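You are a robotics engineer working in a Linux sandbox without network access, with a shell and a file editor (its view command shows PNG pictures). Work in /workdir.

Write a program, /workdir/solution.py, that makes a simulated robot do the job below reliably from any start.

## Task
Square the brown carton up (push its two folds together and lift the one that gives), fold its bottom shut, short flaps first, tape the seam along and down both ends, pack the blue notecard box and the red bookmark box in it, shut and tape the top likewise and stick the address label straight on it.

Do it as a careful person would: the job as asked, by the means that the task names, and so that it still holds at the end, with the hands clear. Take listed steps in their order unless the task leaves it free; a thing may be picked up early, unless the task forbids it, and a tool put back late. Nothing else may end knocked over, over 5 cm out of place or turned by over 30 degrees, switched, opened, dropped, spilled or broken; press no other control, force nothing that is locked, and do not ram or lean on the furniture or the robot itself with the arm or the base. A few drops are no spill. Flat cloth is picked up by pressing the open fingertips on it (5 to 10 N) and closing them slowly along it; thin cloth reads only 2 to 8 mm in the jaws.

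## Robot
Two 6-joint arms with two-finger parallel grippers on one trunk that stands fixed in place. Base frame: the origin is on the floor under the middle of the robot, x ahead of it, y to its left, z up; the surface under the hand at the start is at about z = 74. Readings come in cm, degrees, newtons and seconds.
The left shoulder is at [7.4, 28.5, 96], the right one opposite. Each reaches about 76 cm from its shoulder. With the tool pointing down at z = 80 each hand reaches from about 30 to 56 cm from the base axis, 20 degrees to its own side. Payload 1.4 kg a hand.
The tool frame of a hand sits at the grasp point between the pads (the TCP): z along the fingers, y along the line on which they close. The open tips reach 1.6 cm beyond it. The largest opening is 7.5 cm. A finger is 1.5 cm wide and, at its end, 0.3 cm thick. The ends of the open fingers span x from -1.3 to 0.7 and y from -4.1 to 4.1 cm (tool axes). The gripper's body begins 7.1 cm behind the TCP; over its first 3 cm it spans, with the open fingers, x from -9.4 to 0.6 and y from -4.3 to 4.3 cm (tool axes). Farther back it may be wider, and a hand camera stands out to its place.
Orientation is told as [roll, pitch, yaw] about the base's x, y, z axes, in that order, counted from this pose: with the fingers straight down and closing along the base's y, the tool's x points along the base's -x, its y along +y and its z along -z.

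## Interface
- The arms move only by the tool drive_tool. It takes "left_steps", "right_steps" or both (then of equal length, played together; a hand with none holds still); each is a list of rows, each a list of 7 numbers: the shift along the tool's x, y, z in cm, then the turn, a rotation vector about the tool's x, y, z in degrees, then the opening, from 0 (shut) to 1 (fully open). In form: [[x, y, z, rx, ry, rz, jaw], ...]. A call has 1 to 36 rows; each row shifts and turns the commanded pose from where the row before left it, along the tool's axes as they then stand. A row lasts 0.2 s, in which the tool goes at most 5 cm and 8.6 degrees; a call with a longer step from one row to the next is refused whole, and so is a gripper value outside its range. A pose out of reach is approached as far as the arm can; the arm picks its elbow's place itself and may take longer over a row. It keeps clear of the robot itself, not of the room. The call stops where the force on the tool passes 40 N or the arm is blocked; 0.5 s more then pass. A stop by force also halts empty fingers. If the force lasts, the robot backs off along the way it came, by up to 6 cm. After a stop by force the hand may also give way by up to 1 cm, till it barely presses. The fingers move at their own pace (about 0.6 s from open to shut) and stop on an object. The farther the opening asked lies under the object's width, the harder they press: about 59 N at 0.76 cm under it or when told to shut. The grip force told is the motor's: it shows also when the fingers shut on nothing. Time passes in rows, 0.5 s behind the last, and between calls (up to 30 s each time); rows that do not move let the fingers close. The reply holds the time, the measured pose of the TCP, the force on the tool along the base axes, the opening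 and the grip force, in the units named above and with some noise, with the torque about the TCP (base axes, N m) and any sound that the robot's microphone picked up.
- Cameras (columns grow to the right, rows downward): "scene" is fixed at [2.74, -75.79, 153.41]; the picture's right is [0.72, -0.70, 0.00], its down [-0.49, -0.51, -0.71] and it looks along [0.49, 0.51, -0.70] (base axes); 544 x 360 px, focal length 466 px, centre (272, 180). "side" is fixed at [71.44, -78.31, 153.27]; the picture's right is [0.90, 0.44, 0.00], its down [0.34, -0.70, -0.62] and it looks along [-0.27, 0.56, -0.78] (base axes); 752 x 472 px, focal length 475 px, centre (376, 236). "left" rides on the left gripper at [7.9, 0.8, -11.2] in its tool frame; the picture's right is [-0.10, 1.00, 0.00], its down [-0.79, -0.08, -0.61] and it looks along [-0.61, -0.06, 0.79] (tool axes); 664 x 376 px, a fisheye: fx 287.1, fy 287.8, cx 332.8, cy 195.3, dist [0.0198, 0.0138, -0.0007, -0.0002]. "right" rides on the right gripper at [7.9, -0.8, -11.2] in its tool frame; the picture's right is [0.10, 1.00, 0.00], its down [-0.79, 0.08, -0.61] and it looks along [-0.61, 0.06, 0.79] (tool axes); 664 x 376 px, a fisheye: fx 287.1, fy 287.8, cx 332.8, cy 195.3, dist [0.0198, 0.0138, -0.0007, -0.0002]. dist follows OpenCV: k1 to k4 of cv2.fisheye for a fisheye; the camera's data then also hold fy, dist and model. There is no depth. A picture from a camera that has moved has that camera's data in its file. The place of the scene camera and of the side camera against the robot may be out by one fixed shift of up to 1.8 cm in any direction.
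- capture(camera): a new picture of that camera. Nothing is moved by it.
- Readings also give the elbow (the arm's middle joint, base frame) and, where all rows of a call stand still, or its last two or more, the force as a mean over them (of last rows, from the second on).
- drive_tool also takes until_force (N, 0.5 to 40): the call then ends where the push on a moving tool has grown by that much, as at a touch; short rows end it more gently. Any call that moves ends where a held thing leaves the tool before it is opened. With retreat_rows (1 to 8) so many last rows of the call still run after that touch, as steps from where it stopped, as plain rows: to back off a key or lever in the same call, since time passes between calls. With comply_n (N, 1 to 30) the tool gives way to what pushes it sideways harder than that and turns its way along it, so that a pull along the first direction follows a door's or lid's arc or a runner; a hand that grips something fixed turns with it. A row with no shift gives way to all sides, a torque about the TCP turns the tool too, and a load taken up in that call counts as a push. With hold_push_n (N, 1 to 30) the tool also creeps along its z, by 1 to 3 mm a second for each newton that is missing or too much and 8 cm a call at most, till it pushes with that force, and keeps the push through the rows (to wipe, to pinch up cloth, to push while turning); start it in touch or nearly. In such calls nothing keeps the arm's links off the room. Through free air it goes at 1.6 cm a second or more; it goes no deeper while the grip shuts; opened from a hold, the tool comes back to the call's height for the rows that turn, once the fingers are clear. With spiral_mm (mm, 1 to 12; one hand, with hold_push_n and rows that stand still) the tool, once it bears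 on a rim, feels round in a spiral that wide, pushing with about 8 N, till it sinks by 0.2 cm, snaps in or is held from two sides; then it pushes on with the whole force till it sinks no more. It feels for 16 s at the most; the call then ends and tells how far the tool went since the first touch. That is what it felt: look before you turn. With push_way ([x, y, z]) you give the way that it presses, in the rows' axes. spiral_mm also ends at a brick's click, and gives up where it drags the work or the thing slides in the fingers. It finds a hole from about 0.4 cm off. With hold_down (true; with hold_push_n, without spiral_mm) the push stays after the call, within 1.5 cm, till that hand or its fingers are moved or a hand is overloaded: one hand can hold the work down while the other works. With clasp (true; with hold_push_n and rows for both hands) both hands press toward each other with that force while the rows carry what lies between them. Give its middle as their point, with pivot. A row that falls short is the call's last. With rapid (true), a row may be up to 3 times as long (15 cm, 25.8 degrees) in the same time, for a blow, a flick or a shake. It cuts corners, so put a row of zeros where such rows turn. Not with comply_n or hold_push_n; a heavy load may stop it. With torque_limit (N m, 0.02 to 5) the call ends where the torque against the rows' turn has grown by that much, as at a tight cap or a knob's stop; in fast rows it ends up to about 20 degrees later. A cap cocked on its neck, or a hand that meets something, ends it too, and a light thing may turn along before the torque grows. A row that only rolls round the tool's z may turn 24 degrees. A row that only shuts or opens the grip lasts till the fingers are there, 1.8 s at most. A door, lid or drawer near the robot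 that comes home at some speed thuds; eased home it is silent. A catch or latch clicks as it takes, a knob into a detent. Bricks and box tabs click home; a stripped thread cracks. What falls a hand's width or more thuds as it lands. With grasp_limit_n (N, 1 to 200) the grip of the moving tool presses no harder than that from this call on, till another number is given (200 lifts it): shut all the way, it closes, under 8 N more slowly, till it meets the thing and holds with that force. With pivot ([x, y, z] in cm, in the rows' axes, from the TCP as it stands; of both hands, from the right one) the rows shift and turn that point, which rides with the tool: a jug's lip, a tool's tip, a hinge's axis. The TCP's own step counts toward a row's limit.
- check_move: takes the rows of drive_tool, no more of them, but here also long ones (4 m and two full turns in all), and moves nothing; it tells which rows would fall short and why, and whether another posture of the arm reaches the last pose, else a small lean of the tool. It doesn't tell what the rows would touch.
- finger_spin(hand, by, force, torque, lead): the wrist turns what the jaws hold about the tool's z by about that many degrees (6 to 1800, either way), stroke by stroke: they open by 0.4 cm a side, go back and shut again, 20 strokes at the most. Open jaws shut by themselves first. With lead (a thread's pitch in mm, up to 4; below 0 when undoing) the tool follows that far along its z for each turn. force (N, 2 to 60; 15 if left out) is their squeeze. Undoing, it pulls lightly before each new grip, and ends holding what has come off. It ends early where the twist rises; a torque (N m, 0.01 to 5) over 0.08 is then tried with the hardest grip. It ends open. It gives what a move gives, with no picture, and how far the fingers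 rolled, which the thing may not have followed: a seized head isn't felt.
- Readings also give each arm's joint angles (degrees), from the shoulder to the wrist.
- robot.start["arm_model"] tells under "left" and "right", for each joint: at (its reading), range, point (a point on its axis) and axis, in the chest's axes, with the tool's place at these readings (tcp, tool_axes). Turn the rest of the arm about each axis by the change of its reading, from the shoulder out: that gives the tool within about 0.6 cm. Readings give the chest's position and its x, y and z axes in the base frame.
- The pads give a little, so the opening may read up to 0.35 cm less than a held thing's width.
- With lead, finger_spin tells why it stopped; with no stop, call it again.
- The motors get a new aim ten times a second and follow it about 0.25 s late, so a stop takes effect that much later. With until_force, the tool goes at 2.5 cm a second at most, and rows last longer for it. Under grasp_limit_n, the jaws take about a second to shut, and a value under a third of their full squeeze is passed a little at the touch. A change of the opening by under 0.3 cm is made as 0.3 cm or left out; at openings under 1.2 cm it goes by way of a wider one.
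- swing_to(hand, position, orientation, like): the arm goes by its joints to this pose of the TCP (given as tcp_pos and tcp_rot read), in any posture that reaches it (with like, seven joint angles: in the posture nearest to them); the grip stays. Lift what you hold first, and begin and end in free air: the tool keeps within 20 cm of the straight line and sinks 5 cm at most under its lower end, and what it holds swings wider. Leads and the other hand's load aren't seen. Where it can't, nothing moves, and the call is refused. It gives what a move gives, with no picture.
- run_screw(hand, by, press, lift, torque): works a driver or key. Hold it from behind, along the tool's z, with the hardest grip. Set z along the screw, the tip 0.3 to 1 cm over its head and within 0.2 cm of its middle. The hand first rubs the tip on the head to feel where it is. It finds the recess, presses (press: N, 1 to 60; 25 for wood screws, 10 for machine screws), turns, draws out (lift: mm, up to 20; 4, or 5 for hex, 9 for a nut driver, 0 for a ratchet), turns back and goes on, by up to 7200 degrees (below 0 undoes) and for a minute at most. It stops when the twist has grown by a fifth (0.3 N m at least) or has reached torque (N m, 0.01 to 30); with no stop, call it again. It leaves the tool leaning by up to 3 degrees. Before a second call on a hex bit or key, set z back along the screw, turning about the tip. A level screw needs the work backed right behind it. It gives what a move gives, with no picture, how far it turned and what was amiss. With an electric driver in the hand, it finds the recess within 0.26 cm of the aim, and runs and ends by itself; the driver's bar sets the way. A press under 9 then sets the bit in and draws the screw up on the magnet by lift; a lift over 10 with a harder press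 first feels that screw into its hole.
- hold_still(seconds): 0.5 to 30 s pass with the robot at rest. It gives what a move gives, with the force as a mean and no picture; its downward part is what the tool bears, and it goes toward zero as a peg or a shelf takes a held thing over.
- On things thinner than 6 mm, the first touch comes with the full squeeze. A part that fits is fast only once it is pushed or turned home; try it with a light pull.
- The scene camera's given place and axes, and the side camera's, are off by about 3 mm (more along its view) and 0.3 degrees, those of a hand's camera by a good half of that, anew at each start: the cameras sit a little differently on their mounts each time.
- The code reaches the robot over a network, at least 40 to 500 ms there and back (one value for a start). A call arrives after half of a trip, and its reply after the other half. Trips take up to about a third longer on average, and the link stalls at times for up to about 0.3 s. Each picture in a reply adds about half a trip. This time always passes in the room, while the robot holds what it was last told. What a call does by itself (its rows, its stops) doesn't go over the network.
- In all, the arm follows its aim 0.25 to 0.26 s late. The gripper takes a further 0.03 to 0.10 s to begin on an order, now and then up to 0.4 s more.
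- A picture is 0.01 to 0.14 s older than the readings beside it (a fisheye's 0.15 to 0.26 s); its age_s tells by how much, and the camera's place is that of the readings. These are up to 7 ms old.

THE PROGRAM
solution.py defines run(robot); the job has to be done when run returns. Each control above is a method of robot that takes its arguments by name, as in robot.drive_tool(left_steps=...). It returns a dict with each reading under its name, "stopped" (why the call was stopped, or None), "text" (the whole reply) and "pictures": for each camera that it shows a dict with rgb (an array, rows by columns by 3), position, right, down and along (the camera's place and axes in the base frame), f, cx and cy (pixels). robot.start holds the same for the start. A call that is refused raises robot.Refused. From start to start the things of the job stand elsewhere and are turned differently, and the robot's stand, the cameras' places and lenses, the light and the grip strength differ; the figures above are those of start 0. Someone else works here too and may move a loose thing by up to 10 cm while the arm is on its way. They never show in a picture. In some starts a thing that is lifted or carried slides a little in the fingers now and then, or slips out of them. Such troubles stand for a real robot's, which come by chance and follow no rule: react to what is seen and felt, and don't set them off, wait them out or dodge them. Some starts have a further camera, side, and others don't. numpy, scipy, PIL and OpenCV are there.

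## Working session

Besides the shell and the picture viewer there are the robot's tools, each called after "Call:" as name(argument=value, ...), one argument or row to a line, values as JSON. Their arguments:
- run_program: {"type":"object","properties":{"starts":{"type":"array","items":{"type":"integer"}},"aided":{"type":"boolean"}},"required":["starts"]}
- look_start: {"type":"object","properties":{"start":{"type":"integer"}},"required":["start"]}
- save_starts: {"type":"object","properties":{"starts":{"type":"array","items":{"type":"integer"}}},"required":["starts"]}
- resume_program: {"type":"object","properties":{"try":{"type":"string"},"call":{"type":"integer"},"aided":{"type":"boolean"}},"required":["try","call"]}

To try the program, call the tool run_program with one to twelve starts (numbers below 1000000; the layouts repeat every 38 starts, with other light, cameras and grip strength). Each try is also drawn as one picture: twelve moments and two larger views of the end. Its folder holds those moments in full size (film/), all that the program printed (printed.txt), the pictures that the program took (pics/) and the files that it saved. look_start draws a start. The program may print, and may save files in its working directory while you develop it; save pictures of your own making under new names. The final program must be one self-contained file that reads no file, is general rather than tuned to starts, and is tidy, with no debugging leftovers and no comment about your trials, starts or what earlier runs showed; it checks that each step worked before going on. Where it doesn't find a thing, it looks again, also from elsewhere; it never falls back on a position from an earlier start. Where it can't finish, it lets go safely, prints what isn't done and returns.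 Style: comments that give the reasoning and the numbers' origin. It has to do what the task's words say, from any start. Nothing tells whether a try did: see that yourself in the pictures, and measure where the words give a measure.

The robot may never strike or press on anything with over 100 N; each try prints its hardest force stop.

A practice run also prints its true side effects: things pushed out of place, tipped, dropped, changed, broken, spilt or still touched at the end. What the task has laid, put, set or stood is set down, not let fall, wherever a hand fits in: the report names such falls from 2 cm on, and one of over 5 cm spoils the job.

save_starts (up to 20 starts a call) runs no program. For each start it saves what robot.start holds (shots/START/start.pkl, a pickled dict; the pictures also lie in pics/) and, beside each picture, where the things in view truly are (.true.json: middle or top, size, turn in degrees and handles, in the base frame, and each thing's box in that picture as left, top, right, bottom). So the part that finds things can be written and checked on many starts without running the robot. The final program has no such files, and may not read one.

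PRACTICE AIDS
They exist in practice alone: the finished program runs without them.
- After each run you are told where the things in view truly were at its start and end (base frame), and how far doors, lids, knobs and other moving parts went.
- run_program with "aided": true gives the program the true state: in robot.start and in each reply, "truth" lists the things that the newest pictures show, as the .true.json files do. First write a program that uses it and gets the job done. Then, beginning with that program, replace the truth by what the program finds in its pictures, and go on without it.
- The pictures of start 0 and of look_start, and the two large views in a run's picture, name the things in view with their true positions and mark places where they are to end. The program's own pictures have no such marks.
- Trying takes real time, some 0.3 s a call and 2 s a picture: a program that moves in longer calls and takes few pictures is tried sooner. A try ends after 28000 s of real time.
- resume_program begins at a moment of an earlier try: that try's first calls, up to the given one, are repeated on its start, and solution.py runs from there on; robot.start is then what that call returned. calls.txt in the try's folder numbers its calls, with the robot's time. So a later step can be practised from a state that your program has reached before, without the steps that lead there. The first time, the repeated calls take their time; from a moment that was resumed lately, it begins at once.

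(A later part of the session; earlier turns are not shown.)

```bash
cd /workdir && ./lg 107:122 | tail -70
```

```text
--- 107_start122
offset [-0.2 0 0]
 =0@56 =1@74 =2@92
 #127 seen [36.6 -10.1 81.3] hd86 c81 [0 0 0 0] m0.99 | [36.5 -10.1 81.5] hd86 sh78
 =3@127
 #145 seen [41.4 -18.7 86.2] hd128 c108 [0 0 0 0] m0.96 | [41.2 -18.7 86.1] hd128 sh70 B:-0,-0,0,-8 T:-0,-0,1,0
 =4@145
 #188 seen [40.7 -18.7 86.2] hd128 c92 [91 77 -2 -9] m0.93 | [40.7 -18.6 86.1] hd128 sh87 B:79,79,-1,-6 T:-0,-0,1,1
 =5@188
 #218 seen [40.1 -18.3 86.2] hd128 c93 [86 88 46 47] m0.93 | [39.9 -18.3 86.1] hd127 sh87 B:89,89,48,47 T:-0,-0,1,1
 =6@218
 #291 seen [40.1 -18.1 86.2] hd126 c92 [90 90 90 90] m0.99 | [40 -18.1 86.1] hd127 sh87 T:-0,-0,0,2
 =7@300
 #313 seen [41.2 -18.2 86.2] hd106 c92 [90 90 90 90] m0.99 | [41.1 -18.1 86.1] hd106 sh87 T:-0,-0,0,1
 #329 seen [44.2 -17.5 81.2] hd107 c94 [90 90 90 90] m0.97 | [44.0 -17.5 81.6] hd107 sh87 T:-0,-0,0,1
 =8@329
 #347 seen [35.3 -6.2 79.0] hd100 c87 [0 0 0 0] m0.99 | [35.3 -6.1 79.0] hd100 sh87 T:-0,0,-3,1
 =9@347 =10@368 =11@388
 #432 seen [42.9 -17.7 79.0] hd130 c87 [63 97 -2 -2] m0.84 | [42.8 -17.6 79.0] hd129 sh87 T:78,86,-0,1
 =12@432
 #463 seen [42.4 -17.5 79.0] hd129 c89 [82 92 45 46] m0.92 | [42.4 -17.4 79.0] hd129 sh88 T:88,88,47,48
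 =13@463
 #480 STOP stopped in row 9 (right hand): the held thing left the tool; the commanded pose is now the measured one
Trying again: stopped in row 9 (right hand): the held thing left the tool; the commanded pose is now the measured one
 #497 seen [42.6 -17.6 79.0] hd129 c88 [90 90 90 90] m0.94 | [42.5 -17.6 79.0] hd129 sh88 T:88,88,52,52
 #531 seen [42.7 -17.6 79.0] hd129 c87 [90 90 90 90] m0.91 | [42.5 -17.6 79.0] hd129 sh88 T:88,88,52,52
 #595 STOP stopped in row 27 (right hand): the held thing left the tool; the commanded pose is now the measured one
Trying again: stopped in row 27 (right hand): the held thing left the tool; the commanded pose is now the measured one
 #612 seen [42.7 -17.6 79.0] hd129 c88 [90 90 90 90] m1.00 | [42.6 -17.6 79.0] hd129 sh88 T:90,90,90,90
Trying again: the right hand has missed the tape gun
Not done 14 taping the top: the right hand has missed the tape gun #649
> label [7.1 -25.4 2.5] turn66.5 tilt0 z[81.4, 81.6]
```

```bash
cd /workdir && cat src/90_job.py && wc -l src/*.py && cat x/full.py
```

```text
# ---------------------------------------------------------------- the job

def free_hands(work):
    """After a mishap: put back what a hand still carries, let go of all else, and draw the hands back."""
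    arms = work.arms
    for hand in HANDS:
        now, (thing, grip) = arms.measured(hand), work.carried.get(hand, (None, None))
        if thing and abs(arms.width(hand) - grip.width) < 0.7:
            now.jaw = 0
        else:
            if thing:
                fallen = grip.held(thing, now)
                work.note(laid(thing, *fallen.place[:2], fallen.yaw))
            work.unload(hand)
            now.jaw = min(1, now.jaw + 0.2) if arms.width(hand) > 0.1 else 0
            arms.move(options={"grasp_limit_n": 200}, **{hand: now})
        ways = (now.backed(back).shifted(up * Z) for back, up in ((5, 3), (0, 7), (5, 0), (2, 1), (0, 0)))
        arms.move(step=1.5, **{hand: next((aim for aim in ways if slack(arms.joints(hand, aim)) > 1), now)})
    for hand in sorted(HANDS, key=work.carried.__contains__):
        if hand in work.carried:
            thing, grip = work.carried[hand]
            work.travel(thing.name, **{hand: grip.aim(thing).shifted(5 * Z)})
            put(work, hand, thing, seated(work, hand, thing, grip))
        work.rest(hand)


def recover(work):
    """Free the hands, and look for what they had carried."""
    carried = [(hand, thing.name) for hand, (thing, _) in work.carried.items()]
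    free_hands(work)
    for hand, name in carried:
        # The carton is light and may have been knocked aside.
        work.inspect()
        work.look_for(hand, name)


def persist(work, step, *arguments, tries=5):
    """Each step goes by where things were last seen, so after a mishap it is simply taken again."""
    for done in range(tries):
        try:
            if done:
                recover(work)
            return step(work, *arguments)
        except Failed as failure:
            if done == tries - 1:
                raise
            print(f"Trying again: {failure}")


def attempt(work, action, *arguments):
    """For an action that is followed by a look at the carton, which shows what a mishap has left."""
    try:
        action(work, *arguments)
    except Failed as failure:
        print(f"Looking again: {failure}")
        free_hands(work)


def square(work):
    for push in (17, 24):
        attempt(work, partial(persist, tries=2), bring_flat)
        attempt(work, square_up, push)
        if work.inspect(corner=12, otherwise=[opened(work.carton, FLAT)]).corner > 65:
            return
    raise Failed("the carton does not stay open")


def closing_spots(work):
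    return product(work.edge + np.arange(10, 30, 2), range(-26, -3, 2), (130, 124, 118, 135))


def rooms_to_tape(work, carton, twist=0):
    yield work.ease(replace(carton, upper=SHUT), without=[GUN.name], loads={"right": TAPING.load(GUN)},
                    right=rolling(carton, TAPING, FIRST_HALF + SECOND_HALF))
    yield hold_for(work, carton.slid((0, 0, twist)))[1] - 0.5


def rooms_to_fold_longs(work, carton):
    yield work.ease(replace(carton, upper=SHUT), right=on_both_shorts(carton)) + 1
    yield from (long_style(work, carton, hand)[1] + 0.5 * (hand == "right") for hand in HANDS)


def rooms_to_close(work, carton, on_flaps):
    # On its flaps it slides easily: the folding draws it 2 cm nearer and turns it by 1 to 5 degrees.
    taping = rooms_to_tape(work, carton.slid((-2.2, 0, -1)), -4) if on_flaps else rooms_to_tape(work, carton)
    yield 2 * work.over_table(carton.box().corners()) + 2
    yield work.gap_round(carton, GUN.name)
    yield next(taping)
    yield from (short_style(work, hand, carton, carton)[1] for hand in HANDS)
    yield from rooms_to_fold_longs(work, carton)
    yield from taping
    if on_flaps:
        yield from (clasp_style(work, hand, [replace(carton, upper=SHUT)])[1] + 1.5 for hand in HANDS)


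def closing_place(work, also, on_flaps):
    """A place for the standing carton at which it can be folded and taped."""
    def rate(carton):
        yield from rooms_to_close(work, carton, on_flaps)
        yield from also(carton)

    usual = standing_carton((41 if on_flaps else 44, -17), 130, on_flaps)
    return choose_place("close the carton", usual, closing_spots(work), rate)


def keep_in_reach(work, what, rooms):
    """Slide the carton back if it has been pushed to where there is too little room to go on."""
    if least(rooms(work, work.carton)) < -0.4:
        attempt(work, slide, what, closing_spots(work), partial(rooms, work))
        check(least(rooms(work, work.inspect()), -3) > -3, f"there is no room to {what}")


def erect(work, place_for):
    lying = work.carton
    attempt(work, stand_up, place_for)
    check(work.inspect(corner=12, otherwise=[lying]).turn[2, 2] > 0.9, "the carton does not stand")


def close_shorts(work, on_flaps):
    found = goal = work.carton
    if found.upper.max() < 20 and least(rooms_to_close(work, replace(found, corner=90), on_flaps)) < 0.3:
        goal = closing_place(work, lambda place: [work.passage(sliding(found, place))], on_flaps)
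    attempt(work, fold_shorts, goal)
    # From above, a flap inside the carton shows its angle only to some 20 degrees.
    felt, seen = work.carton.upper, work.inspect(corner=8, flaps=(8, 8, 3, 3)).upper
    upper = np.where(np.abs(seen - felt) < (35, 35, 0, 0), felt, seen)
    check(work.note(replace(work.carton, upper=upper)).upper[:2].min() > 65, "the short flaps have not gone in")


def close_longs(work):
    keep_in_reach(work, "fold the long flaps", rooms_to_fold_longs)
    attempt(work, fold_longs)
    folded = [replace(work.carton, upper=AJAR * (1, 1, *which)) for which in ((1, 1), (1, 0), (0, 1))]
    check(work.inspect(flaps=(2, 2, 6, 6), otherwise=folded).upper[2:].min() > 25, "a long flap has sprung back")


def tape(work):
    for strips in range(4):
        ready_gun(work)
        if work.carton.upper[NEAR] > 80:
            work.inspect()
            # Glare can hide a quarter of the tape on the seam; a strip that breaks off leaves an end bare too.
            if np.less(gaps_in_tape(work), (0.35, 0.15, 0.15)).all():
                return
            # Without the tape the flaps may have risen again.
            work.note(replace(work.carton, upper=AJAR))
        check(strips < 3, "the tape does not stick")
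        keep_in_reach(work, "tape the carton", rooms_to_tape)
        tape_seam(work)


STEPS = (("finding the things", survey),
         ("moving the tape gun aside", clear_gun),
         ("making room", clear_goods),
         ("squaring the carton up", square),
         ("standing it bottom up", erect, partial(closing_place, on_flaps=True)),
         ("folding the bottom's short flaps", close_shorts, True),
         ("folding the bottom's long flaps", close_longs),
         ("taping the bottom", tape),
         ("tipping the carton over", lay_down),
         ("standing it upright", erect, packing_place),
         *((f"packing the {good.name}", pack, good) for good in GOODS),
         ("folding the top's short flaps", close_shorts, False),
         ("folding the top's long flaps", close_longs),
         ("taping the top", tape),
         ("sticking the label on", stick_label),
         ("pressing the label down", press_label),
         ("putting the tape gun back", return_gun),
         ("checking the label", check_label))


def run(robot):
    work = Work(robot)
    for done, (_, step, *arguments) in enumerate(STEPS):
        try:
            persist(work, step, *arguments)
        except Exception as failure:
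            # Whatever it was, the hands still have to let go.
            print(f"Stopped: {failure}. Not done: {', '.join(what for what, *_ in STEPS[done:])}.")
            break
    try:
        free_hands(work)
    except (Failed, robot.Refused) as failure:
        print(f"The hands are not clear: {failure}.")
   108 src/00_head.py
   408 src/10_arm.py
   205 src/20_eyes.py
   284 src/30_shapes.py
   362 src/40_room.py
   291 src/50_carry.py
   256 src/60_square.py
   264 src/65_flaps.py
   181 src/70_tape.py
   104 src/75_turn.py
    79 src/77_pack.py
   163 src/80_label.py
   186 src/90_job.py
  2891 total
NOSIDE=()
def run(robot): job(robot)
```

```bash
cd /workdir && cat src/70_tape.py src/50_carry.py
```

```text
# ---------------------------------------------------------------- taping

# In the gun's frame: the roller that presses the tape on.
ROLLER, ROLLER_RADIUS = vec(14.25, -5.15, 0), 1.1
# From the carton's middle to the roller's, when it runs on an end wall.
ON_WALL = (LENGTH + CARD) / 2 + ROLLER_RADIUS


def gun_on(carton, along, up, lean):
    """The gun with its roller so far along and above the seam's middle, its handle leaning ahead."""
    d = level(carton.yaw)
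    nose, back = -Z * cos(lean) - d * sin(lean), Z * sin(lean) - d * cos(lean)
    turn = np.c_[nose, back, cross(nose, back)]
    return replace(GUN, place=top_of(carton) + along * d + up * Z - turn @ ROLLER, turn=turn)


def rolling(carton, grip, steps):
    """Aims for steps of: along, up, lean, push along, push down."""
    return [grip.aim(gun_on(carton, along, up, lean), 0, ahead * level(carton.yaw) - down * Z, ROLLER)
            for along, up, lean, ahead, down in steps]


# The tape sticks from about 3.5 N on, and the joints' friction takes 1.5 N of each push. Round an edge
# the roller goes through the air; if it skips 5 cm of the way, the strip breaks off.
AT_THE_WALL = (-ON_WALL, -5, -35)
UP_THE_WALL = ((*AT_THE_WALL, 5.5, 0), (-ON_WALL, -2.2, -30, 5.5, 0))
OVER_THE_EDGE = ((-ON_WALL, -1.5, -25, 2, 0), (-ON_WALL, 1.3, -15, 0, -1), (-9.6, 1.3, -5, 0, 0))
ONTO_THE_TOP = (OVER_THE_EDGE[-1], (-9.6, 1.1, 0, 0, 7), (-4, 1.1, 10, 1, 7))
ALONG_THE_TOP = ((2, 1.1, 20, 1, 8), (8, 1.1, 30, 1, 8), (9.5, 1.1, 32, 1, 7))
PAST_THE_END = ((10, 1.1, 33, 0, 1), (12.2, 1.1, 35, 0.5, 0))
ROUND_THE_END = (PAST_THE_END[-1], (12.4, -1.9, 44, 0, 1))
# On this wall the blade touches the tape once the gun leans by less than 40 degrees.
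DOWN_THE_WALL = ((ON_WALL, -1.9, 47, -5, 2), (ON_WALL, -4, 48, -5, 2), (ON_WALL, -5.5, 48, -5, 2))
CUTTING = ((ON_WALL, -5.5, 40, -5, 0), (ON_WALL, -5.5, 32, -5, 0), (13.5, -5.5, 25, -3, 0), (16, -4, 25, 0, 0))
# A free length of 10 cm tears off at the blade.
TEARING = ((15, 7, 25, 0, 0),)
BEFORE_THE_WALL = (-16, -5, -35, 0, 0)
# Back over the carton, not past it: beside it the table may end.
GOING_BACK = ((15, 4, 25, 0, 0), (8, 4, 25, 0, 0), (0, 4, 15, 0, 0), (-9, 4, -5, 0, 0), (-15, 3, -20, 0, 0),
              (-16, -1, -30, 0, 0), BEFORE_THE_WALL)
FIRST_HALF = UP_THE_WALL + OVER_THE_EDGE + ONTO_THE_TOP
SECOND_HALF = ALONG_THE_TOP + PAST_THE_END + ROUND_THE_END + DOWN_THE_WALL + CUTTING + TEARING + GOING_BACK


def steadying(carton, hold, force=0.0):
    """The shut left fingers on the far flap, clear of the tape, against the gun's push on the last wall."""
    along, towards, tilt, roll = hold
    return tips_at(top_of(carton) + carton.turn @ vec(along, -5, 0.1), pointing(towards, tilt, roll), 0, -force * Z)


# Ways to hold the left hand there: its heading, tilt and roll.
HOLDS = list(product((-105, -90), (72, 80), (-80, -45, 0)))
HOLDING_FORCE = 17
ACROSS_SEAM = (180, 50)


def hold_for(work, carton, alongs=(5, 7)):
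    """The best way for the left hand to steady the carton while the gun passes, and the room left."""
    arms, load = work.arms, TAPING.load(GUN)
    way = rolling(carton, TAPING, SECOND_HALF)
    gun_arm = arms.commanded_balls("right", way, load)
    handle_end = vec([aim.place + aim.turn @ load.balls[0, :3] for aim in way])

    def rate(hold):
        steady = steadying(carton, hold, HOLDING_FORCE)
        yield slack(arms.joints("left", steady.shifted(4 * Z))) - 2
        yield work.ease(replace(carton, upper=SHUT), without=[GUN.name], loads={"right": load}, right=way, left=steady)
        # The robot lets the right fingers come no nearer than 5.2 cm to the left elbow.
        yield gap_between(arms.commanded_balls("left", [steady]), gun_arm).min() - 5.2
        # The handle swings out towards the left forearm, and meets it 10.4 cm from the middle of its widest part.
        left = Posture(arms.mount["left"], arms.joints("left", steady))
        yield np.linalg.norm(handle_end - (0.85 * left.forearm_root + 0.15 * left.knuckle), axis=1).min() - 10.4

    return roomiest(((along, *hold) for along in alongs for hold in HOLDS), rate, 2.5)


def roll_on(work, grip, steps, holding):
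    """Take the gun through the steps while the left hand takes up its push. Returns what was heard."""
    arms, d = work.arms, level(work.carton.yaw)
    arms.heard = ""
    # One call a step: the arms then catch up with their aims, and the roller cuts no corners.
    for aim in rolling(work.carton, grip, steps):
        arms.move(step=1, turn=4, right=aim, left=replace(holding, force=holding.force - 0.5 * (aim.force @ d) * d))
    return arms.heard


def roller_along(work, grip):
    gun = grip.held(GUN, work.arms.measured("right"))
    return (gun.place + gun.turn @ ROLLER - work.carton.place) @ level(work.carton.yaw)


def caught_up(work, grip, steps):
    """The steps, farther on by what the roller is behind the first: the tape's pull holds the soft arm back."""
    lag = np.clip(steps[0][0] - roller_along(work, grip), 0, 1.2)
    return [(along + lag, *rest) for along, *rest in steps]


def follow_wall(work, grip):
    """The push may have slid the carton along; the roller shows where its wall now is."""
    work.note(work.carton.slid((roller_along(work, grip) + ON_WALL) * level(work.carton.yaw)))


def lay_tape(work, grip, pressing, hold):
    """Lay one strip from end wall to end wall. Tape that sticks and unwinds is heard to rip."""
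    arms = work.arms
    # Only the table's friction, a quarter of this force at worst, holds the carton against the roller.
    pressing = replace(pressing, force=-22 * Z)
    for push in (5.5, 7):
        heard = roll_on(work, grip, [(*AT_THE_WALL, force, 0) for force in (1, push)], pressing)
        follow_wall(work, grip)
        if "rip" in heard:
            break
    roll_on(work, grip, UP_THE_WALL, pressing)
    follow_wall(work, grip)
    roll_on(work, grip, OVER_THE_EDGE, pressing)
    roll_on(work, grip, caught_up(work, grip, ONTO_THE_TOP), pressing)
    check(roller_along(work, grip) > -8, "the roller has not got onto the top")
    # From here on the tape holds the flaps down, and the left hand makes way for the gun.
    arms.move(left=[replace(pressing, force=np.zeros(3)), pressing.backed(6)])
    beside, steady = steadying(work.carton, hold), steadying(work.carton, hold, HOLDING_FORCE)
    work.travel(GUN.name, left=beside.shifted(4 * Z))
    arms.move(step=1, left=[beside, steady])
    roll_on(work, grip, ALONG_THE_TOP, steady)
    roll_on(work, grip, [*caught_up(work, grip, ALONG_THE_TOP[-1:]), *PAST_THE_END], steady)
    roll_on(work, grip, [*caught_up(work, grip, ROUND_THE_END), *DOWN_THE_WALL], steady)
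    if "snap" not in roll_on(work, grip, CUTTING, steady):
        roll_on(work, grip, TEARING, steady)
    back = rolling(work.carton, grip, GOING_BACK)
    arms.move(right=back, left=[beside] + [beside.backed(3).shifted(2 * Z)] * (len(back) - 1))


def tape_seam(work):
    # Pressed down nearer its corner, the carton turns more easily, so that is only for want of room.
    arms, (hold, room) = work.arms, hold_for(work, work.carton, [5])
    if room < 0.7:
        hold = hold_for(work, work.carton)[0]
    open_on, pressing = on_both_longs(work.carton, ACROSS_SEAM, 4, 35, 0), shutting(work.carton, ACROSS_SEAM, 4)
    grip = pick(work, "right", GUN.name, lambda gun: TAPING)
    work.travel(left=open_on.shifted(5 * Z))
    arms.move(step=1, left=[open_on, *pressing])
    work.note(replace(work.carton, upper=SHUT))
    parked, (ready,) = work.things[GUN.name], rolling(work.carton, grip, [BEFORE_THE_WALL])
    arms.move(step=1, right=grip.aim(parked).shifted(LOW * Z))
    carry(work, "right", GUN.name, skimming(work, "right", GUN, grip, grip.aim(parked), ready))
    grip = seated(work, "right", GUN, grip)
    lay_tape(work, grip, pressing[-1], hold)
    carry(work, "right", GUN.name, skimming(work, "right", GUN, grip, grip.aim(parked), arms.aim["right"])[::-1])
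    put(work, "right", parked, seated(work, "right", GUN, grip))


def bare_share(views, middle, way, steps):
    """The share of those steps along a face's middle line at which there is seen to be no tape.

    Against the card beside it, the tape is redder by 0.25 and yellower by 0.6 in log colour; where it
    glares it is pinker by 0.15 instead. Pixels that are overexposed or whiter than the card tell nothing.
    """
    across = np.arange(-6, 6.1, 0.25)
    points = middle + steps[:, None, None] * way[0] + across[:, None] * cross(*way)
    votes = np.zeros(len(steps))
    for view in views:
        colours, free = view.sample(points)
        hues, sides = -np.diff(tint_and_light(colours)[0], axis=-1), free & (np.abs(across) > 4)
        sharpness = (unit(view.place - middle) @ way[1] - 0.25) * view.focal[0] / np.linalg.norm(view.place - middle)
        if sharpness > 0 and sides.sum() > 10:
            redder, yellower = np.moveaxis(hues - np.median(hues[sides], axis=0), -1, 0)
            taped = (redder > 0.08) | (yellower > 0.25) | (redder - yellower > 0.09)
            vote = np.where(taped, 2, -1.0 * (colours.max(axis=-1) < 245) * (yellower > -0.12))
            votes += sharpness * (vote * free)[:, np.abs(across) < 0.8].sum(axis=1)
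    return (votes < 0).mean()


def gaps_in_tape(work):
    """The shares that lack tape: of the seam, and of the first 4 cm down each end wall."""
    carton, top, d = work.carton, top_of(work.carton), level(work.carton.yaw)
    ends = [(top + out * (LENGTH + CARD) / 2, out) for out in (d, -d)]
    views = [view for hand, (edge, out) in zip(HANDS, ends) for view in work.look_at(hand, edge, 20, (45, 60), out)]
    views += work.picture(*work.eyes.fixed)
    return [bare_share(views, top, (d, Z), np.arange(-10, 10, 0.25)),
            *(bare_share(views, edge, (-Z, out), np.arange(1.2, 4, 0.2)) for edge, out in ends)]


# ---------------------------------------------------------------- picking and placing

@dataclass
class Grip:
    """The TCP's pose in a thing's own frame, with the jaws' opening before and width after."""
    place: np.ndarray
    turn: np.ndarray
    opening: float
    width: float

    def aim(self, thing, jaw=0, force=(0, 0, 0), contact=(0, 0, 0)):
        return Aim(thing.place + thing.turn @ self.place, thing.turn @ self.turn, jaw, vec(force),
                   (vec(contact) - self.place) @ self.turn)

    def held(self, thing, tool):
        turn = tool.turn @ self.turn.T
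        return replace(thing, place=tool.place - turn @ self.place, turn=turn)

    def showing(self, thing, tool):
        """The same grip, with the thing where it is seen to be."""
        return replace(self, place=(tool.place - thing.place) @ thing.turn, turn=thing.turn.T @ tool.turn)

    def load(self, thing):
        if thing.name == GUN.name:
            weight, centre, balls = GUN_WEIGHT, vec(3.25, 0, 0), GUN_BALLS
        else:
            x, y, radius = thing.size / 2 - (1, 1, 0)
            weight, centre, balls = 0.6, np.zeros(3), vec(list(product((-x, x), (-y, 0, y), [0], [radius])))
        return Load(weight, (centre - self.place) @ self.turn,
                    np.c_[(balls[:, :3] - self.place) @ self.turn, balls[:, 3]])


def handle_grip(camera_side, tilt, back=6, lean=0):
    """Across the gun's handle, the fingers tilting towards the roll and leaning about the handle."""
    turn = turned(X * lean) @ axes(vec(sin(tilt), 0, -cos(tilt)), camera_side * X)
    return Grip(vec(-back, -1.7, -0.2), turn, *((0.8, 3.5) if abs(lean) == 90 else (0.7, 2.2)))


TAPING = handle_grip(1, 15)
# Upright and close to the roll is best; the other grips are for a gun that lies far off or has fallen.
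FETCHING = [handle_grip(side, tilt, back, lean) for lean, back, tilt, side
            in product((0, 90, -90, 180, 20, -20, 35, -35), (6, 10), (20, -15, 45, -45), (-1, 1))]
# Across the roll's faces, from wherever neither handle nor roller is in the hand's way.
FETCHING += [Grip(ROLL + 4.4 * level(whence), axes(-level(whence), level(whence + side)), 1, 5.1)
             for whence, side in product((0, 30, 60, 90, 120, 150, 255, 285), (90, -90))]
GUN_WEIGHT = 4.3
GUN_BALLS = vec([(x, -1.7, 0, 1.8) for x in (-13.7, -10.7, -7.7, -4.7)]
                + [(3.75 + 3 * cos(a), 0.85 + 3 * sin(a), z, 2.4) for a in range(0, 360, 60) for z in (-0.8, 0.8)]
                + [(13.3, -4.1, -1, 2.2), (13.3, -4.1, 1, 2.2), (10.3, -3.6, 0, 2.5), (-1.7, -2.6, 0, 2.5)])


def box_grips(thing, tilts=(0, 15, 30, 45)):
    """From above across the width, the fingertips 1.6 cm down its sides."""
    width, _, height = thing.size
    return [Grip(Z * height / 2, pointing(towards, tilt), (width + 1.9) / OPENING, width)
            for tilt in tilts for towards in (90, -90)]


def ease_of_grip(work, hand, thing, grip):
    aim = grip.aim(thing, grip.opening)
    balls, way = hand_balls(grip.opening), {hand: [aim, aim.lifted(9)]}
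    if (aim.place[2] + balls[:, :3] @ aim.turn[2] - balls[:, 3]).min() < TABLE - 0.6:
        return -9
    # Fingers may pass close by a neighbour; 1.5 cm more keeps that from ruling the choice.
    room = work.ease(thing, **way) + 1.5
    # That does not go for the carton's standing flaps, on which the hand would land.
    low = [other for other in {**work.things, thing.name: thing}.values() if other is not work.carton or other.corner < 20]
    return room if room < NO_ROOM else min(room, work.ease(*low, **way))


def pick(work, hand, name, plan):
    """Grip the thing as plan(thing) says. Returns the grip, with the thing not yet lifted."""
    arms = work.arms
    for _ in range(3):
        thing = work.things[name]
        grip = plan(thing)
        over = grip.aim(thing, grip.opening).lifted(9)
        # Held as for taping, the camera would be past the roll, which it has to see.
        work.travel(**{hand: over.shifted(5 * thing.turn[:, 0] * (grip is TAPING))})
        found = work.find(thing, work.picture(hand, *work.eyes.fixed))
        if alike(found, thing, 2, 12):
            break
    else:
        raise Failed(f"the {name} does not stay where it was seen")
    if not alike(arms.aim[hand], over, 6, 5):
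        # It took a look from all round to be sure of it.
        work.travel(**{hand: over})
    aim = grip.aim(found, grip.opening)
    for step, stage in ((2, aim.lifted(5)), (1.5, aim)):
        arms.move(step=step, **{hand: stage})
        check(arms.short_of(hand, stage) < 2, f"the {hand} hand has met something on its way to the {name}")
    # Someone may have moved the thing while the hand came down. The hand now hides most of it.
    there = work.fit(found, work.picture(hand, *work.eyes.fixed), spread=(0.5, 0.5, 2), share=0.03)
    check(there and np.linalg.norm(there.place - found.place) < 1.2, f"the {name} has been moved")
    # The small boxes are light card: 14 N carries them and leaves them whole.
    width = arms.grip(hand, 0, grasp_limit_n=200 if name == GUN.name else 14)
    check(abs(width - grip.width) < 0.7, f"the {hand} hand has missed the {name}")
    work.homes.setdefault(name, found)
    work.carried[hand], arms.load[hand] = (found, grip), grip.load(found)
    return grip


def seated(work, hand, thing, grip):
    """The grip as the cameras now show it: a thing may have slid or turned between the pads."""
    arms = work.arms
    arms.load[hand] = replace(arms.load[hand], balls=Load().balls)
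    views, tool = work.picture(*HANDS, *work.eyes.fixed), arms.measured(hand)

    def slid(change):
        return grip.held(thing, Aim(tool.place + tool.turn @ (change * (1, 0, 1)), tool.turn @ turned(change * Y)))

    # The arm hides most of it. By chance alone a slide gains up to 60 points in such pictures, a turn 150.
    sights = work.sights(grip.held(thing, tool), views)
    fits = [(grip.held(thing, tool), 0)]
    fits += [(best_fit(sights, slid, vec(0.5, turn, 0.5)), chance) for turn, chance in ((0, 60), (4, 150))]
    grip = grip.showing(max(fits, key=lambda fit: score(sights, fit[0]) - fit[1])[0], tool)
    arms.load[hand] = grip.load(thing)
    return grip


def put(work, hand, thing, grip, opening=None):
    """Lower the thing from above its place and let go."""
    arms = work.arms
    arms.move(step=1, **{hand: grip.aim(thing).shifted(-0.1 * Z)})
    check(abs(arms.width(hand) - grip.width) < 0.7, f"the {thing.name} is no longer in the {hand} hand")
    work.unload(hand)
    arms.move(**{hand: grip.aim(thing)})
    arms.grip(hand, opening or grip.opening, grasp_limit_n=200)
    arms.move(step=1.5, **{hand: arms.aim[hand].lifted(9)})
    work.note(thing)


# How high things are carried: just over the boxes.
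LOW = 4


def skimming(work, hand, thing, grip, first, last):
    """Aims that take the held thing from one aim to another with its lowest point just over the table."""
    ends = [grip.held(thing, aim).place for aim in (first, last)]
    balls, way = grip.load(thing).balls, []
    # Turning joint by joint keeps the wrist within its range.
    turns = Posture(work.arms.mount[hand], np.linspace(*(work.arms.joints(hand, aim) for aim in (first, last)), 16)).turn
    for place, turn in zip(np.linspace(*ends, 16), turns):
        place = place + turn @ grip.turn.T @ grip.place
        way.append(Aim(vec(*place[:2], TABLE + LOW - (balls[:, :3] @ turn[2] - balls[:, 3]).min()), turn, 0))
    return way + [way[-1].towards(last, k) for k in (0.5, 1)]


def carry(work, hand, name, way):
    """Go that way if it is free, and gently: what slips out then falls least far, and stays where it falls."""
    q = work.arms.joints(hand, way[1:])
    if slack(q).min() > 2 and work.arms.clearance(hand, q, work.boxes(name)).min() > 0.5:
        work.arms.move(step=2.2, turn=5.5, **{hand: way})
    else:
        work.travel(name, **{hand: way[-1]})


def shift(work, hand, name, places, grips):
    """Take the thing to the first of the places that suits, and return that place."""
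    def plan(thing):
        nonlocal goal
        usable = [(grip, room) for grip in grips if (room := ease_of_grip(work, hand, thing, grip)) > NO_ROOM]
        # Pads that close askew to a thing's faces may twist it, so such grips come last.
        pairs = sorted(product(places, usable), key=lambda c: np.abs(c[1][0].turn[:, 1]).max() < 0.99)
        goal, (grip, _) = choose(f"move the {name}", pairs,
                                 lambda c: min(c[1][1], ease_of_grip(work, hand, c[0], c[1][0])), ample=1.5)
        return grip

    goal = None
    grip = pick(work, hand, name, plan)
    thing = work.things[name]
    work.arms.move(step=1, **{hand: grip.aim(thing).shifted(LOW * Z)})
    carry(work, hand, name, skimming(work, hand, thing, grip, grip.aim(thing), grip.aim(goal).shifted(LOW * Z)))
    put(work, hand, goal, grip)
    return goal


def gun_places(work, yaws):
    """Free places for the gun to the right of the work."""
    places = (laid(GUN, work.edge + x, y, yaw) for yaw, y, x in product(yaws, range(-61, -42, 3), (15, 12, 18, 21)))
    return [place for place in places if work.gap_round(place, "carton") > 2]


def tilted(gun, edge, angle):
    """The lying gun tilted onto that edge of it, which is given as a direction in its own frame."""
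    turn = gun.turn @ turned(cross(Z, edge) * angle)
    return replace(gun, turn=turn, place=vec(*gun.place[:2], TABLE - (GUN_BALLS[:, :3] @ turn[2] - GUN_BALLS[:, 3]).min()))


def gun_stages(work):
    """Postures in which the gun can be let go of on its way, each with the one that it then rests in.

    To be turned over it is stood on its roll and roller in between. Held by its faces it cannot be
    laid quite flat, and settles by itself as the fingers leave.
    """
    flats = [place for yaw in range(0, 360, 30) for place in gun_places(work, [yaw])[2::8]]
    stable = flats + [tilted(flat, *how) for how in ((level(39.5), 90), (Y, 180)) for flat in flats]
    stable += [laid(work.things[GUN.name], *flat.place[:2], flat.yaw) for flat in flats]
    return [*zip(stable, stable),
            *((tilted(flat, edge, angle), flat) for angle, edge in product((25, 45), (Y, -Y)) for flat in flats)]


def next_places(work, goals, room):
    """Of the places that one grip can take the gun to, those from which the fewest more lead to a goal."""
    def grips_at(gun):
        reached = slack(work.arms.joints("right", [grip.aim(gun) for grip in FETCHING])) > 0
        return {k for k in np.flatnonzero(reached) if ease_of_grip(work, "right", gun, FETCHING[k]) > room}

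    now, places, stages = grips_at(work.things[GUN.name]), goals, None
    while now and places:
        arriving = set().union(*map(grips_at, places))
        if arriving & now:
            return places
        stages = [(stage, grips_at(resting)) for stage, resting in gun_stages(work)] if stages is None else stages
        places = [stage for stage, leaving in stages if leaving & arriving]
        stages = [(stage, leaving) for stage, leaving in stages if not leaving & arriving]
    return []


def bring_gun(work, goals):
    """Bring the gun from however it lies to one of the goals, in stages where one grip will not do."""
    for _ in range(6):
        if any(alike(work.things[GUN.name], goal, 2, 6) for goal in goals):
            return
        places = next_places(work, goals[:12], 0.7) or next_places(work, goals[:12], NO_ROOM)
        if shift(work, "right", GUN.name, places, FETCHING).turn[2, 2] < 0.99:
            work.look_for("right", GUN.name)
    raise Failed("the tape gun cannot be turned the right way")


def ready_places(work):
    """The wrist can roll far enough to take the gun for taping only if it lies turned to the left."""
    places = sorted(gun_places(work, (30, 38, 46)), key=lambda place: place.place[1])
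    return [place for place in places if ease_of_grip(work, "right", place, TAPING) > 2.5]


def ready_gun(work):
    bring_gun(work, ready_places(work))


def clear_gun(work):
    """Lay the gun ready now if that takes it out of the way."""
    if any(place.place[1] < work.things[GUN.name].place[1] for place in ready_places(work)):
        ready_gun(work)


def return_gun(work):
    bring_gun(work, [work.homes[GUN.name]])


def box_grip(work, thing, tilts=(0,)):
    return roomiest(box_grips(thing, tilts), partial(ease_of_grip, work, "left", thing))


def make_handy(work, name):
    """Move a box, where needed, to the left of the work and within reach of the upright left hand.

    One that the left hand can hardly take is first brought nearer by the right one.
    """
    def handiness(box):
        yield box.box().corners()[:, 1].min() - 9
        yield box_grip(packing, box)[1]

    def rate(place):
        yield work.over_table(place.box().corners()) + 0.5
        yield work.gap_round(place) - 1
        yield from handiness(place) if hand == "left" else [box_grip(work, place, (0, 15, 30))[1]]
        yield roomiest(grips, partial(ease_of_grip, work, hand, place))[1] + 0.5

    # The box will be taken with the open carton standing beside it.
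    packing = work if work.carton.lower.any() else work.supposing(standing_carton((38, -5), 95, False))
    rooms = [roomiest(box_grips(work.things[name]), partial(ease_of_grip, work, hand, work.things[name]))[1]
             for hand in HANDS]
    for hand in ("left",) if rooms[0] > min(1, rooms[1]) else ("right", "left"):
        thing = work.things[name]
        grips = [grip for grip in box_grips(thing) if ease_of_grip(work, hand, thing, grip) > 0]
        if (now := least(handiness(thing))) > 2:
            return
        spots = product(work.edge + np.arange(6, 26, 3), range(-8, 40, 3), thing.yaw + np.arange(-135, 181, 45))
        place, room = best_place(thing, spots, rate)
        if room > max(now + 0.8, 0):
            shift(work, hand, name, [place], grips)
    check(box_grip(work, work.things[name])[1] > NO_ROOM, f"there is no room to take the {name}")


def clear_goods(work):
    # The one farther left goes first, as it may be in the other's way.
    for name in sorted((good.name for good in GOODS), key=lambda name: -work.things[name].place[1]):
        make_handy(work, name)
```

```bash
cd /workdir && ls runs 2>/dev/null | tail -3; ls -d */ | head -40; cat lg; cat dev/tg.py; python3 dev/tg.py 107 122 455 650
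```

```text
107_start128
107_start129
107_start130
dev/
pics/
runs/
shots/
src/
start0/
v/
x/
#!/bin/bash
# lg [run[:start]...]: logs, without the sounds
[ -z "$1" ] && set -- $(ls /workdir/runs | tail -1 | cut -d_ -f1)
for r in "$@"; do s=${r#*:}; [ "$s" = "$r" ] && s='*'; for d in /workdir/runs/$(printf %03d $((10#${r%:*})))_start$s; do echo "--- $(basename $d)"
sed -E 's/dz-?0.00 //; s/ th90//; s/np.float64//g; s/ [BT]:-?0,-?0,-?0,-?0//g; s/ B:90,90,90,90//; s/-0\.0([] ,])/0\1/g; s/0\.0([] ])/0\1/g; s/ gun true-believed/ g/; s/([0-9])\.([] ])/\1\2/g; s/ cpu=[0-9]+//; s/^== ([0-9]+) [a-z_]+: call ([0-9]+) t=.*/=\1@\2/; s/  +/ /g' $d/log.txt | cut -c1-200 | awk '/HEARD (rip|snap)/{next} /^=[0-9]/{h=h" "$0;next} {if(h)print h;h="";print} END{if(h)print h}'; done; done
"""tg RUN START a b: true roller against the true carton, call by call"""
import sys; sys.path.insert(0,'/workdir/dev')
from data import *
import core,types
a=sys.argv[1:]; G=dict(vars(core)); exec(open('/workdir/dev/harness.py').read(),G); X=G['states'](int(a[0]),a[1]); f1=G['f1']
for n in range(int(a[2]),int(a[3])+1):
    if n not in X: continue
    _,r,T,off,stt=X[n]; A=Arms(Fake(0)); D=G['thaw'](stt); A.__dict__.update(D[1]); A.reply=r
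    G['S']=types.SimpleNamespace(n=n,r=r,T=T,off=off); G['ARMS']=A
    if 'right' not in D[0]['carried']: continue
    K=D[0]['things']['carton']; c,d,_,u=G['tframe'](); d=d*np.sign(d@level(K.yaw)); F=np.c_[d,np.cross(Z,d),Z]
    k=TAPING.held(GUN,A.measured('right')); t=T['red tape gun']; e=vec(t['centre'])+off-k.place; rr=k.place+k.turn@ROLLER
    print(n,'roller',f1((rr-c-4.97*Z)@F),f'lean{np.degrees(np.arctan2(-k.turn[:,0]@d,-k.turn[2,0])):.0f}','slid',f1(e@k.turn),'carton',f1((c-K.place)@F),f'{wrap(heading(d)-K.yaw):.0f}','F',f1(G['push']('right')@F),'L',f1(G['push']('left')@F),r.get('heard') or '')
477 roller [-36.3 15.2 -6.9] lean88 slid [-0.1 0.4 -0.2] carton [0.1 -0.0 0.0] 0 F [0.3 0.6 0.1] L [-0.7 -0.3 -0.8] 
478 roller [-36.3 15.2 -7.0] lean88 slid [-0.1 0.4 -0.2] carton [0.1 -0.0 0.0] 0 F [0.3 0.6 0.2] L [-12.2 0.2 -24.1] 
479 roller [-36.1 15.0 -3.4] lean88 slid [-0.3 0.3 -0.2] carton [0.1 -0.0 0.0] 0 F [0.4 1.3 6.2] L [-12.2 0.3 -24.1] 
480 roller [-28.3 6.7 5.0] lean-117 slid [-0.7 -1.4 -8.8] carton [-0.2 0.0 0.0] 0 F [-25.7 -67.5 -10.2] L [-13.6 0.4 -25.6] 
481 roller [-27.0 5.9 5.6] lean-112 slid [-1.9 -0.5 -8.9] carton [-0.2 0.0 0.0] 0 F [0.0 0.1 0.1] L [-0.2 0.0 -0.1] 
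482 roller [-27.1 5.8 5.6] lean-112 slid [-1.9 -0.5 -8.9] carton [-0.1 0.0 0.0] 0 F [0.0 0.1 0.1] L [0.9 0.0 3.7] 
517 roller [-31.1 4.8 -11.7] lean-46 slid [-1.4 0.3 4.0] carton [0.1 0.1 0.0] 1 F [0.5 0.1 5.2] L [-0.0 -0.0 0.0] 
518 roller [-38.7 18.5 -11.4] lean33 slid [-1.5 0.2 4.0] carton [0.1 0.1 0.0] 1 F [-0.0 -0.2 4.6] L [-0.0 -0.0 0.0] 
519 roller [-39.2 18.5 -14.6] lean34 slid [-1.4 0.2 4.1] carton [0.1 0.1 0.0] 1 F [-1.1 -0.9 1.3] L [-0.0 -0.0 0.0] 
555 roller [-36.9 15.1 -7.1] lean90 slid [0.1 0.3 0.0] carton [0.2 0.2 0.0] 1 F [0.1 0.2 0.2] L [-1.2 0.1 -1.0] 
556 roller [-36.7 15.1 -7.1] lean90 slid [0.1 0.3 0.0] carton [0.0 0.1 0.0] 1 F [0.1 0.1 0.2] L [-4.3 0.0 -17.5] 
557 roller [-36.6 15.2 -3.5] lean90 slid [0.2 0.3 -0.1] carton [0.0 0.1 0.0] 1 F [0.1 0.0 5.7] L [-3.2 -0.0 -16.6] 
558 roller [-15.7 0.5 -3.7] lean-38 slid [0.2 -0.0 0.2] carton [0.0 0.1 0.0] 1 F [0.8 0.0 3.8] L [-2.8 -0.0 -16.4] 
559 roller [-16.2 0.2 -4.4] lean-35 slid [0.2 0.0 0.1] carton [0.0 0.1 0.0] 1 F [-0.6 -2.2 2.9] L [-2.8 -0.0 -16.4] 
560 roller [-16.2 0.2 -4.4] lean-35 slid [0.2 0.0 0.1] carton [0.0 0.1 0.0] 1 F [-0.5 -2.2 2.9] L [-2.9 -0.0 -16.5] 
561 roller [-16.2 0.2 -4.4] lean-35 slid [0.2 0.0 0.1] carton [0.0 0.1 0.0] 1 F [-0.5 -2.2 2.9] L [-2.9 -0.0 -16.5] 
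562 roller [-16.2 0.2 -4.4] lean-35 slid [0.2 0.0 0.1] carton [0.0 0.1 0.0] 1 F [-0.5 -2.2 2.9] L [-2.9 -0.0 -16.5] 
563 roller [-16.2 0.2 -4.4] lean-35 slid [0.2 0.0 0.1] carton [0.0 0.1 0.0] 1 F [-0.5 -2.2 2.9] L [-2.9 -0.0 -16.5] 
564 roller [-16.2 0.2 -4.4] lean-35 slid [0.2 0.0 0.1] carton [0.0 0.1 0.0] 1 F [-0.5 -2.2 2.9] L [-2.9 -0.0 -16.5] 
565 roller [-12.1 0.1 -5.3] lean-35 slid [0.1 0.0 0.2] carton [0.0 0.1 0.0] 1 F [0.1 -1.5 4.2] L [-1.0 0.1 -22.3] 
566 roller [-12.0 -0.1 -5.2] lean-35 slid [0.2 0.1 0.3] carton [0.0 0.1 0.0] 1 F [4.3 -0.6 4.2] L [-0.5 0.1 -20.3] rip
567 roller [-12.0 -0.0 -5.2] lean-35 slid [0.2 0.1 0.2] carton [0.2 0.1 0.0] 1 F [4.1 -0.8 4.3] L [-0.5 0.1 -20.3] 
568 roller [-11.9 -0.0 -2.5] lean-30 slid [0.2 0.1 0.2] carton [0.2 0.1 0.0] 1 F [4.0 -0.2 4.7] L [-0.5 0.1 -20.3] snap, rip
569 roller [-11.9 -0.0 -1.7] lean-25 slid [0.1 0.1 0.2] carton [0.1 0.1 0.0] 1 F [0.8 -0.4 4.6] L [0.2 0.1 -21.2] 
570 roller [-11.8 -0.2 1.7] lean-15 slid [0.1 -0.0 0.1] carton [0.1 0.1 0.0] 1 F [-0.8 -0.5 4.3] L [0.5 0.1 -21.6] 
571 roller [-9.6 -0.1 1.3] lean-5 slid [0.1 0.1 0.2] carton [0.1 0.1 0.0] 1 F [-0.7 -0.3 4.1] L [0.4 0.1 -21.6] 
572 roller [-9.7 -0.1 1.3] lean-5 slid [0.1 0.1 0.2] carton [0.1 0.1 0.0] 1 F [-0.7 -0.3 4.2] L [0.4 0.1 -21.6] 
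573 roller [-9.6 0.1 1.1] lean-0 slid [-0.0 0.0 0.2] carton [0.1 0.1 0.0] 1 F [-0.6 -1.0 -3.3] L [0.4 0.1 -21.6] rip
574 roller [-3.9 -0.0 1.1] lean9 slid [0.0 0.0 0.2] carton [0.1 0.1 0.0] 1 F [0.4 -0.5 -3.2] L [-0.0 0.2 -21.6] rip, rip
575 roller [-3.8 -0.0 1.1] lean9 slid [0.0 0.1 0.2] carton [0.1 0.1 0.0] 1 F [0.3 -0.5 -3.3] L [1.0 0.0 0.8] 
576 roller [-3.8 -0.0 1.1] lean9 slid [0.0 0.1 0.2] carton [0.1 0.1 0.0] 1 F [0.3 -0.5 -3.3] L [0.4 -0.3 0.1] 
577 roller [-3.7 -0.0 1.1] lean9 slid [0.0 0.1 0.2] carton [0.1 0.1 0.0] 1 F [0.3 -0.6 -3.3] L [-0.8 0.1 -17.1] 
578 roller [2.3 -0.2 1.0] lean19 slid [-0.0 0.1 0.1] carton [0.1 0.1 0.0] 1 F [0.5 0.3 -3.5] L [-1.3 0.2 -17.1] rip, rip
579 roller [8.3 -0.1 0.9] lean29 slid [0.0 0.1 0.1] carton [0.1 0.1 0.0] 1 F [0.4 -0.7 -4.2] L [-1.3 0.2 -17.1] rip, rip
580 roller [9.7 -0.2 0.9] lean31 slid [-0.0 0.1 0.2] carton [0.1 0.1 0.0] 1 F [0.7 -0.4 -2.8] L [-1.3 0.2 -17.1] rip
581 roller [9.7 -0.2 0.9] lean31 slid [-0.0 0.1 0.2] carton [0.1 0.1 0.0] 1 F [0.7 -0.4 -2.8] L [-1.3 0.2 -17.1] 
582 roller [9.8 0.0 0.8] lean33 slid [-0.2 0.0 0.0] carton [0.1 0.1 0.0] 1 F [0.1 -0.2 3.5] L [-0.8 0.0 -17.2] 
583 roller [12.7 -0.4 1.1] lean34 slid [-0.2 0.1 0.1] carton [0.1 0.1 0.0] 1 F [-0.3 -1.0 3.5] L [-1.0 0.1 -17.2] 
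584 roller [12.7 -0.4 1.1] lean34 slid [-0.2 0.1 0.1] carton [0.1 0.1 0.0] 1 F [-0.3 -0.9 3.5] L [-1.0 0.1 -17.2] 
585 roller [12.5 -0.1 -2.1] lean43 slid [-0.2 0.1 0.1] carton [0.1 0.1 0.0] 1 F [-0.5 -1.4 2.8] L [-0.5 -0.3 -17.1] 
586 roller [11.8 0.2 -2.7] lean46 slid [-0.3 -0.0 0.1] carton [0.1 0.1 0.0] 1 F [-4.8 -0.7 3.4] L [1.7 0.2 -17.3] rip
587 roller [11.9 0.1 -4.9] lean47 slid [-0.2 -0.0 0.1] carton [0.1 0.1 0.0] 1 F [-4.3 -0.1 4.1] L [1.7 0.1 -17.3] rip
588 roller [11.8 0.2 -6.3] lean47 slid [-0.2 -0.0 0.2] carton [0.1 0.1 0.0] 1 F [-4.8 -0.7 3.5] L [1.7 0.1 -17.3] snap, rip
589 roller [11.8 0.1 -6.0] lean41 slid [-0.2 -0.1 0.1] carton [0.1 0.1 0.0] 1 F [-5.3 -1.0 4.2] L [1.7 0.1 -17.3] rip, snap
590 roller [12.1 -0.2 -5.7] lean32 slid [-0.3 -0.3 0.1] carton [0.1 0.1 0.0] 1 F [-5.6 -1.0 3.4] L [1.7 0.1 -17.3] 
591 roller [12.4 -0.2 -5.2] lean27 slid [-0.2 -0.2 0.2] carton [0.1 0.1 0.0] 1 F [-2.3 -0.1 3.5] L [0.7 0.1 -17.2] 
592 roller [15.8 -0.3 -4.0] lean25 slid [-0.2 -0.1 0.1] carton [0.1 0.1 0.0] 1 F [-0.2 -0.6 3.7] L [-0.7 0.1 -17.2] 
593 roller [-16.3 0.0 -2.2] lean-32 slid [0.3 -0.1 -0.0] carton [0.2 0.1 0.0] 1 F [-1.2 -0.9 3.9] L [0.1 -0.4 0.8] 
594 roller [-16.2 -0.1 -4.8] lean-35 slid [0.3 -0.2 0.0] carton [0.2 0.1 0.0] 1 F [-1.3 -0.3 3.9] L [0.1 -0.4 0.8] 
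595 roller [-21.0 3.1 6.6] lean-96 slid [1.5 -0.9 -13.7] carton [0.2 0.1 0.0] 1 F [11.0 36.4 7.3] L [0.2 -0.4 0.8] 
596 roller [-21.5 3.1 6.6] lean-97 slid [2.0 -1.3 -13.7] carton [0.2 0.1 0.0] 1 F [0.0 0.2 0.1] L [0.0 -0.1 0.1] 
597 roller [-21.5 3.1 6.6] lean-97 slid [2.0 -1.3 -13.7] carton [0.2 0.1 0.0] 1 F [0.0 0.3 0.1] L [-0.1 -0.3 0.9] 
```

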